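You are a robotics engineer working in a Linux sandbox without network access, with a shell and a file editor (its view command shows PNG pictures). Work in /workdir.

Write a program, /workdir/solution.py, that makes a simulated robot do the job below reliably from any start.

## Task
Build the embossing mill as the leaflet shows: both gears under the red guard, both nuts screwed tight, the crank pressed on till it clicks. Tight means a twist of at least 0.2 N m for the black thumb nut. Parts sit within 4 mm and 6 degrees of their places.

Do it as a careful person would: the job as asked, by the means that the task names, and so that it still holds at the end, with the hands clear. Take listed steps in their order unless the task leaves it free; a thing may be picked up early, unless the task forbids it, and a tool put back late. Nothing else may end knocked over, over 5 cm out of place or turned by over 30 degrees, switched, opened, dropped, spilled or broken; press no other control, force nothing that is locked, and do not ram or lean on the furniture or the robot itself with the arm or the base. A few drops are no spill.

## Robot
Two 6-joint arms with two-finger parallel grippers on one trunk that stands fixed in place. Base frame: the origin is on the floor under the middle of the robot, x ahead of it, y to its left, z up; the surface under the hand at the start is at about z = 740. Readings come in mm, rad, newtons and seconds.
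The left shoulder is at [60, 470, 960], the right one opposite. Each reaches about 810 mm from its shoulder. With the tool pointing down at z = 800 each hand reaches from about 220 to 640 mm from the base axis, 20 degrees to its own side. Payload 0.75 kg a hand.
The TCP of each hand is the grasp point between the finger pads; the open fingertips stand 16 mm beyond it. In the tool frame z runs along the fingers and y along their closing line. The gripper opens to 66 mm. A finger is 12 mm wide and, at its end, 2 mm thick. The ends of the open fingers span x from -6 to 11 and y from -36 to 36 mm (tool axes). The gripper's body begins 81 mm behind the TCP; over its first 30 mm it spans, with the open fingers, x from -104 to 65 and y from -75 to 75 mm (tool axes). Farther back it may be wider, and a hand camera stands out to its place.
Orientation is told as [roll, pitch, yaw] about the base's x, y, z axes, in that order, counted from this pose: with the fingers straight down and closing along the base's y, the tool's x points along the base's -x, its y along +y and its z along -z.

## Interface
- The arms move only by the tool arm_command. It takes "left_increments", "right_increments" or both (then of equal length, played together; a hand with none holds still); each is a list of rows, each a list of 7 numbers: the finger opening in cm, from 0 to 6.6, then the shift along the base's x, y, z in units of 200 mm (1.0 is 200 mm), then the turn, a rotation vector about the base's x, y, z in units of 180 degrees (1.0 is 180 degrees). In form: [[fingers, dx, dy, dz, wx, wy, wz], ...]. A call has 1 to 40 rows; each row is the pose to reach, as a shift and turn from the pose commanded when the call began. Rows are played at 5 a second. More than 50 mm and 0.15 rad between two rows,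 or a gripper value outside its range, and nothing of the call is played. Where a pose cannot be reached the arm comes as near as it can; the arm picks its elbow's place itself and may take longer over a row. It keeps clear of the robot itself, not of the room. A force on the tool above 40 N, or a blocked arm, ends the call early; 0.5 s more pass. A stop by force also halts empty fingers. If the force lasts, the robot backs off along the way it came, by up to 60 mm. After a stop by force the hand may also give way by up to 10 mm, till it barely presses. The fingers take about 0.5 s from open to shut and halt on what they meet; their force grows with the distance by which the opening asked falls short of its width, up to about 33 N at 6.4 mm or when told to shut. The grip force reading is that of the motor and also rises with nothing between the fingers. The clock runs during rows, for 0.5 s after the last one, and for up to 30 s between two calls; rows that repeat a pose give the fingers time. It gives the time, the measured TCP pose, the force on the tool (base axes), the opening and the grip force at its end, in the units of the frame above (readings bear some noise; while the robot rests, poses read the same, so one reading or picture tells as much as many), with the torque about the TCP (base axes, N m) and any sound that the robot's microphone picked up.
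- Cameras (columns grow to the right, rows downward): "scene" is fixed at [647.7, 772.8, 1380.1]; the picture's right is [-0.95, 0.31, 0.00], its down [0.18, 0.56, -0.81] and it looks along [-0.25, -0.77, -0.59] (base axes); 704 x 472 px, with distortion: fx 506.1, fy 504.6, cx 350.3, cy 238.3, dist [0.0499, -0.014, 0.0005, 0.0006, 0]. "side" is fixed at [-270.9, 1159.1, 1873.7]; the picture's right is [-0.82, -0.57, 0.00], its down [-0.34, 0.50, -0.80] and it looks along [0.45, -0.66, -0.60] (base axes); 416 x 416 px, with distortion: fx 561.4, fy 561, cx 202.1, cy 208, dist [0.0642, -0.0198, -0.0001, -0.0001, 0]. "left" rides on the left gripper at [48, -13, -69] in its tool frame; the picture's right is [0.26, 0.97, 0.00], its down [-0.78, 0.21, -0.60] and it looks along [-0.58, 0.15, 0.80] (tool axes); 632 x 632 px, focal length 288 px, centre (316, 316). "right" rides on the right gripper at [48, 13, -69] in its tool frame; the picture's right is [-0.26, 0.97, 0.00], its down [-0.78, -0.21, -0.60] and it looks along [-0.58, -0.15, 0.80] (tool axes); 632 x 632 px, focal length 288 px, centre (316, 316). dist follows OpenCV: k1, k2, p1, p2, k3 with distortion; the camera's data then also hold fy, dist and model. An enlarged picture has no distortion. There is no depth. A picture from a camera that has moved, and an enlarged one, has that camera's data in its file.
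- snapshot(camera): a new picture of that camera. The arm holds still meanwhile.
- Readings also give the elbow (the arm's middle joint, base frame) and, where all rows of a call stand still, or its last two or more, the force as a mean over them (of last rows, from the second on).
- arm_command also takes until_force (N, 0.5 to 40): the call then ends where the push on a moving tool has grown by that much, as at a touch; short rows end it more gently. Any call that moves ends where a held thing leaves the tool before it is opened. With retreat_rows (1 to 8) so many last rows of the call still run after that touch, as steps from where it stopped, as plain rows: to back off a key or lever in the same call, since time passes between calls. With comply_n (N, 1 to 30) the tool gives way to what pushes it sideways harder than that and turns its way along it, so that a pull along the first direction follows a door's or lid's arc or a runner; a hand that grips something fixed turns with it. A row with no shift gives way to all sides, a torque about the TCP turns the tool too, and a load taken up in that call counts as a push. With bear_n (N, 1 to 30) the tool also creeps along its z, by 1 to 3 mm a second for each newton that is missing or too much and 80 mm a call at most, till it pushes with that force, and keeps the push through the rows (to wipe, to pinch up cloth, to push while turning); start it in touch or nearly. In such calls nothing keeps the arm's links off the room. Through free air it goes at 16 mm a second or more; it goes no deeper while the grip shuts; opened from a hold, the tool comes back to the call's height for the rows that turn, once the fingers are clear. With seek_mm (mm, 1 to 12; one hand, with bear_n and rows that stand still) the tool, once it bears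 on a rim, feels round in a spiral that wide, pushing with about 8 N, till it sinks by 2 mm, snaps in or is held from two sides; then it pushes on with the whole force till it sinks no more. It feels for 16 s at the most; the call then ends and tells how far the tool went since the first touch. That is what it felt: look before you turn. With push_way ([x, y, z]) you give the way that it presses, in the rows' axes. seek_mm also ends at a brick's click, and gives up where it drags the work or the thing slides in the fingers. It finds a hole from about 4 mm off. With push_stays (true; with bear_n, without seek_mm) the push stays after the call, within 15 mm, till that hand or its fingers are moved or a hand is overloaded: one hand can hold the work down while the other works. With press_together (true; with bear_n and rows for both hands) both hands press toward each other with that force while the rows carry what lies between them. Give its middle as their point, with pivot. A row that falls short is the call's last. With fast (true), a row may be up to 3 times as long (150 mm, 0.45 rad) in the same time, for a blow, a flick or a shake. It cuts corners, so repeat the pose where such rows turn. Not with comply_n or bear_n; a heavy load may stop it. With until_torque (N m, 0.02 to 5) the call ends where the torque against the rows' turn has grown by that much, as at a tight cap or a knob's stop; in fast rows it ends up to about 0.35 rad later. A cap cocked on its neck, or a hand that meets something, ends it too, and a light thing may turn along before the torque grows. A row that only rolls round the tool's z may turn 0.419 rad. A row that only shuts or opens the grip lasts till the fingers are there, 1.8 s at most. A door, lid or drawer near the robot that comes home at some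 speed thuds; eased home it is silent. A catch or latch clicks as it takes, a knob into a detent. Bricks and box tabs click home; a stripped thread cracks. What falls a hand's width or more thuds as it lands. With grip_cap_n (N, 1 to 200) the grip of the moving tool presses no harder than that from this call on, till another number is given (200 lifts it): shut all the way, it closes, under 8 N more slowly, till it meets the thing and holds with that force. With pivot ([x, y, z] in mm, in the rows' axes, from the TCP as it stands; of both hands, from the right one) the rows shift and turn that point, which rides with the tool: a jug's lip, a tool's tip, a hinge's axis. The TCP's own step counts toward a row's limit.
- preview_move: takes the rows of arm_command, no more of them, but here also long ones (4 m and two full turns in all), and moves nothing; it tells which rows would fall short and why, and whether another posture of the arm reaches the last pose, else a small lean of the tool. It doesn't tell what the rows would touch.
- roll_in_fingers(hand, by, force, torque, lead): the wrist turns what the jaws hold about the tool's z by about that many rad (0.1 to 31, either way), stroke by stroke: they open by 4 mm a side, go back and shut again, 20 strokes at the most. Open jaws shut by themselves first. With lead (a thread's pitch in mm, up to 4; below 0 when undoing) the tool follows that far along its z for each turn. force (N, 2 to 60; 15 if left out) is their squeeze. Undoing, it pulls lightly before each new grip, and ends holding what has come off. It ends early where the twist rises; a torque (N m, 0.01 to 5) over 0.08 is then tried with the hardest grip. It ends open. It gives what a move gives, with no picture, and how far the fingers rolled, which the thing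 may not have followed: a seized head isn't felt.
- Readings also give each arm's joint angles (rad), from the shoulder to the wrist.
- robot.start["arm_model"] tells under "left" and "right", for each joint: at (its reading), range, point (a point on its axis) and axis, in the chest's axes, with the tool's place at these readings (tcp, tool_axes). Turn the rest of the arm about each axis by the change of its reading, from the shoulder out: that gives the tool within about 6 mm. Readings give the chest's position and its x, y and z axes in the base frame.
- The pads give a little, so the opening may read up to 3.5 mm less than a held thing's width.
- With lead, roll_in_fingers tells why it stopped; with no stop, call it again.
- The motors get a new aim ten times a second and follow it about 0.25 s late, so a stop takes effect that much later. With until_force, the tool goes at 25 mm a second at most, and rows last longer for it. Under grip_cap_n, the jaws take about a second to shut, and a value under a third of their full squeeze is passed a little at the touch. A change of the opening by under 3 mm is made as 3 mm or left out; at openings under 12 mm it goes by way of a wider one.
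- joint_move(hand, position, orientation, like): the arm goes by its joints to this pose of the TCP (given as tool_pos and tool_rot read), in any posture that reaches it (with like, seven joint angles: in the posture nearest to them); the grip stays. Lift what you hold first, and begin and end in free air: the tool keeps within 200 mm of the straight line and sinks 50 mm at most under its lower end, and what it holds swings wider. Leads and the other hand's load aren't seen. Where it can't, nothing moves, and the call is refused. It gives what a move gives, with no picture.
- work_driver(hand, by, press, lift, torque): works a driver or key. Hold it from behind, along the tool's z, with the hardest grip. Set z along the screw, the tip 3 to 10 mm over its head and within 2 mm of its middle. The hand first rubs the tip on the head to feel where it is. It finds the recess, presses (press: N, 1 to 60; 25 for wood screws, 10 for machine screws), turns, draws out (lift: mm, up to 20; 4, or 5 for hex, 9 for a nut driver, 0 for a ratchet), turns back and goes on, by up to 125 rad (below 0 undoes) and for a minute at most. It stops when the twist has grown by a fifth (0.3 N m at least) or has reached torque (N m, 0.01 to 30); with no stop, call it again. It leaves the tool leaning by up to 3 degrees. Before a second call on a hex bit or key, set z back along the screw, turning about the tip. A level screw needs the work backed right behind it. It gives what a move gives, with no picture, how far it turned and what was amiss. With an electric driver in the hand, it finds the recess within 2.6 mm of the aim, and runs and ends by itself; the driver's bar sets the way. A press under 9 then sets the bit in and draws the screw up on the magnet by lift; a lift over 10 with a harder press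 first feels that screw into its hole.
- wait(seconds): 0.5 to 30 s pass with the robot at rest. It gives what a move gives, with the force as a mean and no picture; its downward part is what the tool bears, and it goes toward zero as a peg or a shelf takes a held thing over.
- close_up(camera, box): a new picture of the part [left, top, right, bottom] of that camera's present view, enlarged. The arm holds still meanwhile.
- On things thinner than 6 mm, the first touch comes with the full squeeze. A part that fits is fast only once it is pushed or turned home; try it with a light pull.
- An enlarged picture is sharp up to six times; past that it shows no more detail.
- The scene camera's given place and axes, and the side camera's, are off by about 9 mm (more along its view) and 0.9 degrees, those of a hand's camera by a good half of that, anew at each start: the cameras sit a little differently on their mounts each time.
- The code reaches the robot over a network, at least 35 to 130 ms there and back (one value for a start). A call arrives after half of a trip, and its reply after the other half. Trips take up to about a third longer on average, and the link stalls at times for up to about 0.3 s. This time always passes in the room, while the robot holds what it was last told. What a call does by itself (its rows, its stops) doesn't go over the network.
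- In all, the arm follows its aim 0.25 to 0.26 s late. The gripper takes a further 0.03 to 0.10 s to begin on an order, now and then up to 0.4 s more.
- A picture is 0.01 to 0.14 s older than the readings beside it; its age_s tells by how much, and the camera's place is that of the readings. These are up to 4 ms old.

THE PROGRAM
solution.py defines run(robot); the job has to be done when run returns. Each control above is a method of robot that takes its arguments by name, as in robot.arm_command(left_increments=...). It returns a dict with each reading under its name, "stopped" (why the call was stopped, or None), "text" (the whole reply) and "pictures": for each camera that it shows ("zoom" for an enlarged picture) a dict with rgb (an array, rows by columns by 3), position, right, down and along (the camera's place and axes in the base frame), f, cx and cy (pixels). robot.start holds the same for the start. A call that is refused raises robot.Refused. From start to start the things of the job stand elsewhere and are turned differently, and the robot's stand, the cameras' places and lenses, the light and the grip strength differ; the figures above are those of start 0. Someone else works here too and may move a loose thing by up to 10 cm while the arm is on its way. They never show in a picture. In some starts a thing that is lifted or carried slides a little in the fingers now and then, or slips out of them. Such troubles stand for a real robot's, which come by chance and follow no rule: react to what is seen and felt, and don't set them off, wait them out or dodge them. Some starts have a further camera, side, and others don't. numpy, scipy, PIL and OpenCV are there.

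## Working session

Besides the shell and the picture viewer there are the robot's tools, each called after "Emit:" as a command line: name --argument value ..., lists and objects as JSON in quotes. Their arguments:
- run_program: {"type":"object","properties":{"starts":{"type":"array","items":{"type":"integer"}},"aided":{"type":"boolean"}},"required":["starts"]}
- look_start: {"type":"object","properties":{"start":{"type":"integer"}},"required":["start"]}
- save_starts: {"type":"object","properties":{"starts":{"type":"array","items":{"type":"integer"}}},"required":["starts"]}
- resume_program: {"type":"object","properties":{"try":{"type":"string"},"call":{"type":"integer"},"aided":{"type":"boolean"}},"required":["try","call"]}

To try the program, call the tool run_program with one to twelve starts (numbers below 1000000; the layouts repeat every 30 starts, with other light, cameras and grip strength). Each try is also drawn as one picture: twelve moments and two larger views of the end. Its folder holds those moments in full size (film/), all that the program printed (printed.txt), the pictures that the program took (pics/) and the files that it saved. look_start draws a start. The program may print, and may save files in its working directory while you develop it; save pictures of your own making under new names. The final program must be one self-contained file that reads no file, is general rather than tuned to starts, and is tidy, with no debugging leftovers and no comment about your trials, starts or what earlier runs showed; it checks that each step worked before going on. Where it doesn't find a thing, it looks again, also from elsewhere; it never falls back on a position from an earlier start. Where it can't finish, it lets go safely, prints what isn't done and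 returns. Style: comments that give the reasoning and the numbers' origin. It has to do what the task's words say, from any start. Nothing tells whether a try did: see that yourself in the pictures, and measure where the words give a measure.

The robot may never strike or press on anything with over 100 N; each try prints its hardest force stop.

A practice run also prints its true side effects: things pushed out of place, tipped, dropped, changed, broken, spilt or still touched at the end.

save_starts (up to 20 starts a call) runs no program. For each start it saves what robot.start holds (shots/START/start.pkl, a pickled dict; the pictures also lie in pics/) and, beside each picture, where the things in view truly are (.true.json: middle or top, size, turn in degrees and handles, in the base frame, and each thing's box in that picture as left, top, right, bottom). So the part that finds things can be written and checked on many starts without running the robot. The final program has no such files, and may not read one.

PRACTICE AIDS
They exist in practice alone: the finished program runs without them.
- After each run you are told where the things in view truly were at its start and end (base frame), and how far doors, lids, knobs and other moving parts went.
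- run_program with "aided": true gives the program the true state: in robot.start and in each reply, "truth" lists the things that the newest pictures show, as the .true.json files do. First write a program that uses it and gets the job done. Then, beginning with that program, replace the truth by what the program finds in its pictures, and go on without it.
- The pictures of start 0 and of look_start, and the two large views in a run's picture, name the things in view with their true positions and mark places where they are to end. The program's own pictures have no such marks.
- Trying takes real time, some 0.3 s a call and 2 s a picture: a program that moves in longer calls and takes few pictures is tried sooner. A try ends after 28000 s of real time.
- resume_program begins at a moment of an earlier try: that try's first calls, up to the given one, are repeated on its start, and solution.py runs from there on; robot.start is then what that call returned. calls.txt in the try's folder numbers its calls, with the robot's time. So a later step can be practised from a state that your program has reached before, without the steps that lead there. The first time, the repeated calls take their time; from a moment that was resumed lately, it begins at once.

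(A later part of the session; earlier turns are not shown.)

```bash
cd /workdir; cat src/o_job.py
```

```text
# ----------------------------------------------------------------------------------------
# The job: look round, slide the base into reach, then follow the leaflet step by step.
# ----------------------------------------------------------------------------------------

# For the left hand, mirrored for the right: x, y, z, the lean outward and the turn. Between
# them they show each point of that side of the table twice, clear of the fingers.
LOOKOUTS = ((300, 140, 1040, 0.5, 1.6), (480, 220, 1100, 0.5, 1.6), (480, 380, 1100, 0.0, -1.2), (300, 300, 1100, 0.0, -0.4))
# What is kept free round the mill, in its frame: room for the hands, and more at the crank's end.
WORK_SPACE = Shape([box((-110, 150), (-100, 100), (0, 8))], (), 20.0)


class Job(Hands):
    def __init__(self, robot):
        super().__init__(robot)
        self.seats = leaflet()
        self.base.lost = True
        self.workplace = None
        self.pulls = 0
        self.clues = []             # where parts were lost
        self.setbacks = (Setback, robot.Refused, ValueError)       # the last: a fit or path with no solution
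        self.shaken = 0             # setbacks in a row that have left the busy hand wherever it was

    def keep_free(self):
        """The work space, and the straight way to it for as long as the base stands elsewhere."""
        here = self.calibration.place
        on_the_way = [here + np.r_[self.workplace[:2] - here[:2], 0] * t for t in np.linspace(0, 1, 5)]
        return ([Thing(WORK_SPACE, self.calibration.base(self.workplace))]
                + [Thing(self.base.shape, self.calibration.base(place)) for place in on_the_way])

    # --- finding things ---

    def lookouts(self, arms):
        """Takes the cameras over the whole table, and yields the arm at each stop."""
        for arm in arms:
            for x, y, z, lean, turn in LOOKOUTS:
                x, y = np.add((x, -arm.sign * y), self.chance.uniform(-10, 10, 2))
                heading = np.arctan2(y - arm.shoulder[1], x - arm.shoulder[0])
                arm.opening = FULL_GAP
                self.travel(arm, pose((x, y, z), rot_z(heading) @ rot_y(-lean) @ rot_z(-arm.sign * turn - heading) @ DOWN))
                yield arm

    def find_base(self):
        known = self.base in self.things
        nearby = self.tour(self.base.centre(), 280, 2 * known)
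        for arm in itertools.chain(nearby, self.lookouts(self.arms)):
            if known and self.see_base(arm, 0.5):
                break
            middle = TopView(whole_view(arm)).base_middle(self.loose_parts())
            if middle is not None:
                self.calibration.restart(middle)
                self.place_mill()
                if self.see_base(arm, 0.5):
                    break
        else:
            raise Setback('the base is not to be seen')
        self.base.lost = False
        self.things = self.others(self.base) + [self.base]

    def calibrate(self):
        """Three different views of the base bring each arm's error from 20 mm down to about 2."""
        for arm in sorted(self.arms, key=lambda arm: arm is not self.busy):
            if sum(self.see_base(arm) for _ in self.tour(self.base.centre(), 270, 3, [arm])) < 2:
                self.base.lost = True
                raise Setback('the base is not where it was')
        return True

    def missing(self):
        names = [thing.kind.name for thing in self.things if thing.kind]
        wanted = [seat.kind.name for seat in self.seats]
        return {name: wanted.count(name) - names.count(name) for name in wanted}

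    def search(self, least=0):
        """Looks for the parts whose place isn't known: where they were lost, all over the table,
        and then closely at whatever is still in doubt. It makes `least` stops in any case."""
        survey = Survey(self.things, self.missing())
        clues, self.clues = self.clues, []
        stops = [self.tour(np.r_[clue[:2], MAT_Z], 260, 3) for clue in clues]
        stops.append(self.lookouts(sorted(self.arms, key=lambda arm: arm is not self.busy)))
        stops.append(arm for point in itertools.islice(iter(survey.puzzle, None), 5) for arm in self.tour(np.array(point), 230, 2))
        for arm in itertools.chain(*stops):
            survey.add(whole_view(arm))
            if len(survey.tops) > 1:
                survey.identify()
            note('SURVEY', len(survey.spots), len(survey.findings), [kind.name for kind in survey.open_kinds()], survey=survey)
            if not survey.open_kinds() and len(survey.tops) >= least:
                break
        note('FOUND', *[f'\n      {f.kind.name} {f.centre()} up {f.T[2, :3] * 10} {np.array(f.scores) * 100}' for f in survey.result()])
        self.things += [Thing(found.shape, found.T, found.kind, found.cov + spread(1.5, 0.5)) for found in survey.result()]
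        return survey

    def look_round(self):
        """Maps the whole table: the parts, and the mats and the leaflet, which can shift as well."""
        self.clues = []
        survey = self.search(2 * len(LOOKOUTS))
        self.things = [thing for thing in self.things if thing.kind]
        fixtures = survey.fixtures(self.things)
        self.things += fixtures
        if self.workplace is None:
            self.workplace = choose_workplace(fixtures, self.loose_parts())
        note('FIXTURES', *[f.corners()[:4, :2].ravel() for f in fixtures], self.workplace)
        return True

    # --- setbacks ---

    def free_hand(self):
        """After a setback: puts down what is still held, and takes the hand out of the way."""
        arm = self.busy
        if arm:
            arm.resistance = np.zeros(3)
            arm.rest()
        if arm and arm.held and arm.gap > EMPTY_GAP and self.shaken > 3:
            self.set_down(arm)
        elif arm and arm.held and arm.gap > EMPTY_GAP:
            self.set_aside(arm, self.keep_free())
        elif arm:
            if arm.held:
                self.clues.append(apply(arm.tool(), (0, 0, TIP_Z)))
                self.things, arm.held = self.others(arm.held), None
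            if arm.opening == 0:
                arm.grip(min(arm.gap + 12, FULL_GAP))
            if arm.tool()[2, 3] < TABLE_Z + 170:
                self.withdraw(arm)
        self.shaken = 0

    def take_stock(self):
        if self.shaken:
            self.free_hand()
        if self.base.lost:
            self.find_base()
        for thing in [thing for thing in self.things if thing.lost]:
            self.clues.append(thing.centre())
            self.things.remove(thing)
        if self.clues:
            self.search()

    def persist(self, action, tries):
        """Repeats an action till it tells that it is done, putting things right after each setback."""
        reason = 'it takes too many moves'
        for _ in range(tries):
            try:
                self.take_stock()
                if action():
                    return
            except self.setbacks as setback:
                note('SETBACK', setback, trace=True)
                reason, self.shaken = str(setback), self.shaken + 1
        raise Setback(reason)

    # --- sliding the base ---

    def clear_away(self, parts):
        """Takes the first of these parts that can be moved to a free spot. False if none can."""
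        for part in parts:
            step = plan(self.arms, part, None, self.base.T, self.things, self.keep_free())
            if step:
                note('CLEAR', part.kind.name, step.cost, step.arm.name, step.goal[:3, 3])
                self.pick(step.arm, part, step.grip)
                self.put_down(step.arm, step.goal)
                return True
        return False

    def slide_base(self):
        """One pull, or one part out of the way. True once the base stands well enough."""
        crowd = self.neighbours(Thing(self.base.shape, self.calibration.base(self.workplace)), ELBOW_ROOM)
        if self.clear_away(crowd + [other for part in crowd for other in self.neighbours(part, 40)]):
            return False
        left = misplacement(self.calibration.place, self.workplace)
        note('PLACE', self.calibration.place * (1, 1, 1 / DEG), left)
        if left < 35 + 3 * self.pulls:
            return True
        series = plan_pulls(self.calibration.place, self.workplace, self.arms, Ground(self.others(self.base)), self.stalled)
        note('SERIES', series[:1])
        if not series or series[0][0] > 45:
            if self.clear_away([part for area in self.keep_free()[1:] for part in self.neighbours(area, 35)]):
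                return False
        self.pulls += 1
        if not any(self.pull(pin, step, count) for _, pin, step, count in series):
            raise Setback('the base cannot be pulled into reach')
        return False

    # --- the leaflet's steps ---

    def choose_step(self, seat, parts):
        """(step, part): the cheapest next move toward filling a seat, which may be to clear away
        a part that is in the fingers' way or, failing all else, a shove."""
        def offer(step, part, more=0.0):
            options.extend([(step.cost + more, step, part)] if step else [])

        def cheapest():
            return min((cost for cost, _, _ in options), default=np.inf)

        options, keep_free = [], self.keep_free()
        for part in parts:
            offer(plan(self.arms, part, seat, self.base.T, self.things, keep_free), part)
        for part in parts if cheapest() > 2 * REGRIP + 1 else ():
            hindrances = self.hindrances(part)
            for other in dict.fromkeys(hindrances + self.neighbours(part, 50)):
                first = plan(self.arms, other, None, self.base.T, self.things, keep_free)
                then = first and plan(self.arms, part, seat, self.base.T, self.others(other), keep_free)
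                offer(first, other, 1 + then.cost if then else 12 if other in hindrances else 80)
        for part in parts if cheapest() > 10 else ():
            if min(pick_costs(arm, part, self.fixed_things()).min() for arm in self.arms) < 1:
                continue        # it is within easy reach as it is
            shove, unhindered = plan_shove(self.arms, part, self.things), plan_shove(self.arms, part, self.fixed_things())
            then = shove and plan(self.arms, shove.result(part), seat, self.base.T, self.others(part), keep_free)
            offer(shove, part, min(then.cost, 20) if then else 20)
            for other in self.loose_parts():
                if unhindered and other is not part and unhindered.meets(part, other):
                    ahead = [unhindered.result(part, times) for times in (0.5, 1, 1.5, 2)]
                    offer(plan(self.arms, other, None, self.base.T, self.things, keep_free + ahead), other, 15)
        if not options:
            self.things = self.fixed_things()
            self.look_round()
            raise Setback('no grip reaches the part')
        return min(options, key=lambda option: option[0])[1:]

    def sits(self, arm, seat, thing):
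        """Whether a part is in its seat, by one picture; None if it doesn't show there."""
        goal, way = self.base.T @ thing.fitted, self.base.T[:3, :3] @ seat.way
        thing.T, thing.cov = goal, spread(0.5, 1)
        thing.cov[:3, :3] += np.outer(way, way) * (2 + seat.early / 2) ** 2
        swings = seat.kind.name == 'crank'      # round the roller, and a little on it
        thing.cov[3:, 3:] += np.outer(way, way) * (15 * DEG * swings) ** 2
        if self.see(arm, thing, 4, seat.kind.seated) is None:
            return None
        seen = inv(self.base.T) @ thing.T
        off = seen[:3, 3] - seat.T[:3, 3]
        off[2] -= np.clip(off[2], -2.5, 0)      # it cannot be too low: pictures tell distances least well
        along = np.clip(off @ seat.way, *seat.run)
        note('SITS', off, seat.kind.angle(seat.T, seen) / DEG)
        # Three quarters of the 4 mm and 6 degrees that are allowed; the rest is for measuring.
        if norm(off - along * seat.way) > 3 or seat.kind.angle(seat.T, seen) > (4.5 + 4 * swings) * DEG:
            return False
        thing.fitted = pose(seat.T[:3, 3] + along * seat.way, seen[:3, :3] if swings else thing.fitted[:3, :3])
        return True

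    def check_seat(self, seat):
        """Looks, from elsewhere too if need be, whether a part sits. If not, it is loose again."""
        thing, seen = seat.thing, []
        for arm in itertools.chain([self.busy], self.tour(thing.centre(), 190, 3)):
            self.check_base(arm)
            verdict = self.sits(arm, seat, thing)
            if verdict:
                return self.place_mill()
            seen += [] if verdict is None else [thing.T]
            if len(seen) == 2:
                break
        seat.thing, seat.done, thing.fitted, thing.lost = None, False, None, not seen
        thing.T = seen[-1] if seen else thing.T
        raise Setback('it does not sit in its place')

    def fit(self, arm, seat, goal):
        thing = arm.held
        for each in self.arms:
            each.clicks = 0
        seat.failed.append((self.base.T @ goal @ inv(arm.hold))[:3, :3])     # it only counts if there is a next time
        fitting = Fitting(self, arm, seat, goal)
        try:
            fitting.insert()
        except Setback as setback:
            note('FIT', setback)
            if arm.gap > EMPTY_GAP:     # if it has slipped out instead, it may have fallen into place
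                fitting.back_out()
                raise
        seat.thing, thing.fitted = thing, goal
        if seat.kind.name == 'nut' and arm.gap > EMPTY_GAP:
            arm.held = None
            return self.screw(arm, seat, fitting.height, True)
        if any(seat.run):
            thing.fitted = shifted(seat.T, seat.way * np.clip(fitting.height, *seat.run))
        self.let_go(arm)
        self.withdraw(arm, 30 + seat.rise)
        self.place_mill()
        self.check_seat(seat)
        seat.done = not any(seat.run)

    def screw(self, arm, seat, left, gripped):
        Screwing(self, arm, seat, left).screw(gripped)
        self.withdraw(arm)
        self.check_seat(seat)
        seat.done = True

    def fasten(self, seat):
        """For a part that is in place but not yet fast, or not yet checked."""
        if seat.kind.name == 'crank':
            press_crank(self, seat)
            seat.thing.fitted = pose(seat.T[:3, 3] - 5 * seat.way, seat.thing.fitted[:3, :3])
            self.park()
            next(self.tour(seat.thing.centre(), 190, 1), None)
        self.check_seat(seat)
        if seat.kind.name == 'nut':
            above = by_the_tips(seat.thing.centre() + 30 * UP, DOWN)
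            arm = min(self.arms, key=lambda arm: strain(arm, above[None])[0])
            arm.opening = NUT_OPENING
            self.travel(arm, above)
            self.check_base(arm)
            arm.settle(shifted(above, -30 * UP), 2.5)
            self.screw(arm, seat, seat.thing.fitted[2, 3] - seat.T[2, 3], False)
        seat.done = True

    def bring(self, seat, parts):
        """One move toward having one of these parts in the seat."""
        step, part = self.choose_step(seat, parts)
        note('PLAN', part.kind.name, step.cost, step.arm.name, getattr(step, 'final', 'SHOVE'), part.centre(), step.move if isinstance(step, Shove) else step.goal[:3, 3])
        if isinstance(step, Shove):
            return self.shove(part, step)
        self.pick(step.arm, part, step.grip)
        return self.fit(step.arm, seat, step.goal) if step.final else self.put_down(step.arm, step.goal)

    def fill(self, seat):
        """One move toward having this step of the leaflet done. True once it is."""
        parts = [part for part in self.loose_parts() if part.kind is seat.kind]
        if seat.thing:
            self.fasten(seat)
        elif misplacement(self.calibration.place, self.workplace) > 100 + 3 * self.pulls:
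            self.slide_base()
        elif seat.foot and all(np.isinf(seat_costs(arm, seat, self.base.T, self.fixed_things())[0].min()) for arm in self.arms):
            self.pulls = 0
            self.slide_base()
        elif parts:
            self.bring(seat, parts)
        else:
            self.search()
            raise Setback('the part was not found')
        return seat.done

    def inspect(self):
        """A last look at the outer parts, which later steps may have knocked."""
        unseen = [seat for seat in self.seats if seat.kind.name in ('plate', 'nut', 'guard', 'table', 'crank')]
        for arm in self.tour(self.base.centre(), 230, 3):
            self.check_base(arm)
            unseen = [seat for seat in unseen if not self.sits(arm, seat, seat.thing)]
            self.place_mill()
            if not unseen:
                break
        for seat in unseen:
            seat.done = False
        return True

    def build(self):
        for arm in self.arms:
            find_mount(arm, View(arm, self.robot.start['pictures'][arm.name]))
            if arm.tool()[1, 3] > SHELF[1] - 50:        # up and back first, to pass the shelf
                arm.swing([raised(arm.q, 0.3)])
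            arm.jump(self.parking(arm))
        self.persist(self.calibrate, 4)
        self.persist(self.look_round, 3)
        checkpoint(self, 'surveyed')
        self.persist(self.slide_base, 40)
        checkpoint(self, 'dragged')
        self.assemble()

    def assemble(self):
        for inspected in (False, True):
            for seat in self.seats:
                if not seat.done:
                    self.persist(lambda: self.fill(seat), 25)
                    checkpoint(self, seat.kind.name)
            if not inspected:
                self.persist(self.inspect, 3)

    def leave(self):
        """Lets go of what is still held, and takes the hands clear."""
        for _ in range(6):
            try:
                if self.shaken:
                    self.free_hand()
                return self.park()
            except self.setbacks:
                self.shaken += 1


def run(robot):
    job = Job(robot)
    try:
        job.build()
        print('The embossing mill is built.')
    except job.setbacks as setback:
        undone = ', '.join(seat.kind.name for seat in job.seats if not seat.done)
        print(f'Stopped, because {setback}. Not done: {undone}.')
    finally:
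        job.leave()
```

```bash
cd /workdir; cat src/m_fitting.py; cat dev/x_full.py
```

```text
# ----------------------------------------------------------------------------------------
# Fitting a held part. One picture shows both the part and the mill, so their relative pose is
# known to about 0.2 mm. The arm itself lands within 1 to 2 mm; what is left of that is taken
# up by the parts' chamfers or by feeling round.
# ----------------------------------------------------------------------------------------

BEARING_N = 4.5     # the arm gives 1 mm a newton, so this keeps a part down through its misses


class Fitting:
    """Heights count from the seat, against the way in which the part goes in."""

    def __init__(self, hands, arm, seat, goal):
        self.hands, self.arm, self.seat, self.goal = hands, arm, seat, goal
        self.thing = arm.held
        self.part, self.height = shifted(goal, seat.outset), seat.rise + 25
        hands.travel(arm, hands.base.T @ self.part @ inv(arm.hold))
        self.outset = arm.q
        hands.see_held(arm)
        hands.check_base(arm)
        self.mill = hands.base.T        # as this hand's readings have it just here
        last = self.tool(shifted(goal, seat.way * seat.early))
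        note('room', strain(arm, last[None])[0], hand_clearance(last, arm.gap, hands.others(self.thing)))
        if strain(arm, last[None])[0] == np.inf or hand_clearance(last, arm.gap, hands.others(self.thing)) < -4:
            raise Setback('it sits too badly in the fingers')

    def tool(self, part):
        return self.mill @ part @ inv(self.arm.hold)

    def move(self, parts):
        """Takes the part through these poses in the mill."""
        return self.arm.follow(self.arm.solve(np.array([self.tool(part) for part in parts])))

    def go(self, *heights):
        return self.move([shifted(self.goal, self.seat.way * h) for h in heights])

    def measure(self, tag=''):
        """Sees where the part is in the mill. Gives its height."""
        hands, arm, seat, B = self.hands, self.arm, self.seat, self.hands.base.T
        shape = self.thing.shape
        front = shape.corners[shape.corners @ seat.way < shape.low @ seat.way + 20]
        entry = apply(B @ shifted(self.goal, seat.way * seat.rise), front)
        view = close_view(arm, np.vstack([entry, apply(arm.tool() @ arm.hold, shape.corners)]), 18)
        if not hands.see_held(arm, view):
            raise Setback('it does not show in the fingers')
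        lever = carry(B[:3, 3] - entry.mean(0))
        fit = refine(hands.base.shape, B, lever @ spread(1.2, 0.25) @ lever.T, view.camera(), view,
                     hands.in_the_way(view, hands.base))
        note('local', fit.score, fit.count, apply(fit.T @ inv(B), entry.mean(0)) - entry.mean(0), show=(view, hands.base.shape, inv(view.camera()) @ fit.T))
        if fit.score < 0.42:
            hands.check_base(arm)
        self.mill = fit.T if fit.score > 0.42 else hands.base.T
        self.part = inv(self.mill) @ arm.tool() @ arm.hold
        off = change(self.goal, self.part)
        self.height = off[:3] @ seat.way
        self.aside = off[:3] - self.height * seat.way
        note('  ' + tag, self.aside, 'over entry', self.height - seat.rise, 'left', self.height, off[3:] / DEG, arm.force)
        return self.height

    def feel(self):
        """Bears lightly on the rim and feels round for the opening."""
        arm = self.arm
        rows = [[arm.opening / 10, 0, 0, 0, 0, 0, 0]] * 2
        arm.read(arm.robot.arm_command(**{arm.name + '_increments': rows}, bear_n=4, seek_mm=2,
                                       push_way=list(-self.mill[:3, :3] @ self.seat.way)))
        arm.rest()

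    def hover(self, play):
        """Steps anew, from just outside the rim, till the part is lined up within `play` mm."""
        rim = self.seat.rise
        for tries in range(8):
            first = np.clip(self.height + 1.5, rim + 5, rim + 15)
            self.go(first, *np.linspace(first, rim + 3.5, 4))
            aimed = self.arm.solve(self.tool(shifted(self.goal, self.seat.way * (rim + 3.5))))
            if self.measure('HOVER') > rim + 0.5:
                self.arm.retrim(aimed)
                if abs(self.aside).max() < play * (1 + tries / 6):
                    return

    def enter(self, depth):
        """Gets the part `depth` past the rim at which it first can touch. Feeling round is kept
        for the bearings and rollers: it would cock a nut, and twist the crank in the fingers."""
        rim, name = self.seat.rise, self.seat.kind.name
        for tries in range(6):
            if tries % 2 and name == 'crank':
                self.hang_on()
            else:
                self.hover(self.seat.play)
                self.go(*np.arange(self.height - 1.5, rim - depth - 3, -1.5), rim - depth - 3)
            if self.measure('DOWN') < rim - depth:
                return
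            if tries % 2 and name not in ('nut', 'crank'):
                self.feel()
                if self.measure('FELT') < rim - depth:
                    return
        raise Setback('it does not go in')

    def hang_on(self):
        """The crank goes on level, and both the arm and the pictures get heights least right. So
        it bears lightly on the roller's end, too high and with its top leading, and is drawn
        down till its bore catches on the roller. Friction holds it back by some 4 mm."""
        goal, rim = self.goal, self.seat.rise

        def leaned(share, above, height=0.0):
            return pose(goal[:3, 3] + (height, 0, above), rot_y(-10 * DEG * share) @ goal[:3, :3])

        try:
            self.goal = leaned(1, 2.5)
            self.hover(1.2)
        finally:
            self.goal = goal
        self.move([leaned(1, 2.5, rim + mm) for mm in (2, 1, 0)])
        self.arm.resistance = 0.6 * BEARING_N * self.mill[:3, 0]
        self.move([leaned(1, above, rim - 1) for above in np.arange(2, -7, -1)])
        self.measure('HUNG')
        self.move([leaned(share, -6 * share, rim - 6 + 5 * share) for share in np.arange(0.8, -0.1, -0.2)])
        self.arm.resistance = np.zeros(3)

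    def lower_corner(self, side):
        """Where the foot's low corner is, and how far beyond its seat to that side, outward, and over the rim."""
        seat = self.seat
        at = apply(self.part @ inv(self.goal), seat.corner(side))
        return apply(self.mill, at), np.array([side, seat.outward, UP]) @ (at - seat.corner(side) - UP * seat.rise)

    def poise(self, side, offset):
        """Leans the part, with its low corner 5 mm over the socket and 4 mm within its walls."""
        def leaned(height):
            return shifted(self.seat.leaning(side, 1, 4, height) @ self.goal, offset)

        for tries in range(5):
            start, way = self.part, change(self.part, leaned(10))
            self.move([nudge(start, way * t + np.r_[UP * 12 * t * (1 - t), 0, 0, 0]) for t in np.arange(1, 7) / 6]
                      + [leaned(7), leaned(5)])
            aimed = self.arm.solve(self.tool(leaned(5)))
            self.measure('LEANED')
            self.arm.retrim(aimed)
            miss = apply((self.part - leaned(5)) @ inv(self.goal), self.seat.corner(side))
            note('     corner', offset, miss, (self.arm.q - aimed) * 1000)
            if abs(miss[:2]).max() < 1.6 + 0.2 * tries:
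                break
        self.move([leaned(height) for height in (3, 1, -1, -3, -4)])

    def hook(self, side):
        """Bears down on the dipped corner and draws it to both walls, aiming 2 mm beyond them.
        False if it is not in the socket. A corner on the deck reads up to 1.2 mm below it."""
        R, drawn = self.mill[:3, :3], False
        self.arm.resistance = UP * BEARING_N
        for _ in range(5):
            self.measure('HOOK')
            point, (along, out, over) = self.lower_corner(side)
            note('     low', np.array([along, out, over]))
            if over > -1.2 and max(along, out) > -0.5:
                return False
            if drawn and (over < -4.5 or (over < -2.2 and min(along, out) > -1.5)):
                break
            drawn = over < -1.2
            self.arm.sway(point, [-1.5 * UP] + [R @ self.seat.outward * (2 - out), R @ side * (2 - along)] * int(drawn))
        return drawn

    def tip_in(self):
        """The sockets have sharp rims and only 0.3 mm of play. So the part is leaned till one
        corner of its foot hangs 3 mm lower than the next, that corner is dipped in and drawn into
        the socket's own, and the part is stood up as it sinks. This forgives 3 mm each way."""
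        arm, seat, others = self.arm, self.seat, self.hands.others(self.thing)

        def cost(side):
            T = self.tool(seat.leaning(side) @ self.goal)
            away = self.mill[:3, :3] @ side @ (T[:3, 3] - arm.shoulder) > 0     # reaching out, the hand tends to rise
            return 3 * leaning_strain(arm, T[None])[0] + crowding(hand_clearance(T, arm.gap, others)) + 0.3 * away

        def stand_up(*steps):
            self.move([shifted(seat.leaning(side, *step) @ self.goal, offset * swing) for step in steps])

        side = min(seat.sides, key=cost)
        note('side', side, cost(side), cost(-side))
        # Pictures tell least well how far the part has swung between the fingers, so later
        # tries aim to one side and the other.
        swing = unit(np.cross((self.goal @ inv(arm.hold))[:3, 1], UP))
        for offset in (0, 0, 0, 2.5, -2.5):
            self.poise(side, offset * swing)
            hooked = self.hook(side)
            if hooked:
                arm.resistance = BEARING_N * (UP - 0.4 * self.mill[:3, :3] @ (seat.outward + side))
                stand_up(*[(share, -1, 5 * share - 8.5) for share in np.arange(0.9, 0.25, -0.1)])
            arm.resistance = np.zeros(3)
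            if hooked and self.measure('TIPPED') < seat.rise - 3 and norm(self.aside) < 3.5:
                stand_up((0.2, 0, -9), (0.1, 0, -11), (0, 0, -12), (0, 0, -13.5))
                self.measure('STOOD')
                return
        raise Setback('it does not go in')

    def lower(self, height):
        """Slides it on, a little farther than `height`, since the arm is soft."""
        for tries in range(3):
            if tries == 2 and self.height > height + 4:
                self.feel()
                self.measure('FELT')
            if self.height > height + 1.5:
                self.go(*np.linspace(self.height, height - 2, int((self.height - height) / 6) + 3)[1:])
                self.measure('LOWERED')
        if self.height > height + 6:
            raise Setback('it sticks on its way in')

    def insert(self):
        name = self.seat.kind.name
        if name == 'nut':
            return self.enter(1.5)      # as far as the stud's tapered end lets it go without turning
        if self.seat.foot:
            self.tip_in()
        else:
            self.enter(4.5)             # resting on a chamfer, it can be nearly 4 mm down
        if name in ('steel', 'brass'):
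            self.lower(22)              # the drum is lined up anew before it sinks between the bearings
        return self.lower(self.seat.early)

    def back_out(self):
        """Straight out, as far as the arm can follow, and then to where the fitting began."""
        arm, mm = self.arm, max(self.seat.rise + 12 - self.height, 0)
        arm.resistance = np.zeros(3)
        out = arm.line(shifted(arm.tool(), self.mill[:3, :3] @ self.seat.way * mm), 8.0)
        arm.follow(np.vstack([out[~np.isnan(out).any(1)], self.outset]))
import os,pickle,sys,time,json,traceback,resource
np.set_printoptions(suppress=True,linewidth=250,precision=1,floatmode='fixed')
START=int(os.getcwd().split('start')[-1].split('_')[0]); LOG=open('log.txt','w'); os.makedirs('fit',exist_ok=True)
class Counted:
    calls=0; clock=0
    def __init__(s,robot): s.r=robot; s.start=robot.start; s.Refused=robot.Refused
    def __getattr__(s,k):
        f=getattr(s.r,k)
        def g(**kw):
            Counted.calls+=1; r=f(**kw); Counted.last=r; Counted.clock=r.get('clock',Counted.clock)
            if k not in('snapshot','close_up'):
                t=said(r)
                if t: note('    SAID',k,t[:300])
            return r
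        return g
NSHOW=[0]; SURVEYS={}
def note(*a,show=None,trace=False,survey=None):
    tag=''
    if show and show[2] is not None:
        view,shape,T=show; img=np.ascontiguousarray(view.rgb[:,:,::-1]); _,_,uv,n=outline(shape,T,view,view.fingers())
        for p,b in zip(uv,n):
            t=np.array([b[1],-b[0]])*2; cv2.line(img,tuple(np.round((p-t)*16).astype(int)),tuple(np.round((p+t)*16).astype(int)),(0,255,0),1,cv2.LINE_AA,4)
        NSHOW[0]+=1; tag=f'#{NSHOW[0]}'; cv2.imwrite(f'fit/{NSHOW[0]:03d}.jpg',img,[cv2.IMWRITE_JPEG_QUALITY,80])
    if trace: tag=' @'+'>'.join(f.name for f in traceback.extract_tb(sys.exc_info()[2])[1:] if f.name!='<lambda>')
    if survey: tag=f'cpu {time.process_time():.0f}'
    print(f'{Counted.calls}',*[round(float(x),2) if isinstance(x,(float,np.floating)) else x for x in a],tag,file=LOG,flush=True)
def said(r): return ' | '.join(l for l in r['text'].split('\n') if l.strip() and not l.startswith(('left_','right_','chest','clock','left j','right j','stops so far'))).strip()
class Saver(pickle.Pickler):
    def persistent_id(s,o):
        if isinstance(o,Counted): return 'robot'
        if isinstance(o,Kind): return 'kind '+o.name
        if isinstance(o,Shape):
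            for k,v in SHAPES.items():
                if v is o: return 'shape '+k
        if isinstance(o,type) and o.__name__ in globals() and globals()[o.__name__] is o: return 'class '+o.__name__
def checkpoint(job,name):
    Saver(open(f'ck_{Counted.calls}.pkl','wb')).dump(job); note('CHECKPOINT',name,Counted.clock,'cpu',round(time.process_time()),'MB',resource.getrusage(resource.RUSAGE_SELF).ru_maxrss//1024)
def restore(robot,path):
    class L(pickle.Unpickler):
        def persistent_load(s,p): return robot if p=='robot' else {'kind':KINDS,'shape':SHAPES,'class':globals()}[p.split()[0]][p.split()[1]]
    Counted.calls=int(path.split('ck_')[1][:-4]); return L(open(path,'rb')).load()
_View=View.__init__; VLOG=open('views.txt','w')
def _logged(s,arm,data):
    _View(s,arm,data); print(json.dumps(dict(c=Counted.calls,arm=arm.name,q=list(s.q),gap=s.gap,f=s.f,centre=list(s.centre),errors=list(arm.errors),mount=arm.mount.tolist())),file=VLOG,flush=True)
View.__init__=_logged
_run=run
def run(robot):
    robot=Counted(robot)
    try:
        if robot.start.get('clock',1)==0:
            pickle.dump({k:v for k,v in robot.start.items()},open('start.pkl','wb')); _run(robot)
        else:
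            path=json.load(open('/workdir/dev/resume.json'))[str(START)]; job=restore(robot,path)
            robot.start=pickle.load(open(os.path.dirname(path)+'/start.pkl','rb')); pickle.dump(robot.start,open('start.pkl','wb'))
            try:
                if job.busy: job.busy.rest()
                if not job.seats[0].thing: job.persist(job.slide_base,24); checkpoint(job,'dragged')
                job.assemble(); print('built')
            except Setback as e: print('Stopped',e)
            finally: job.leave()
    except Exception:
        note('EXC',traceback.format_exc()[-1200:]); print('EXC')
    note('END',Counted.clock,'cpu',round(time.process_time()))
```

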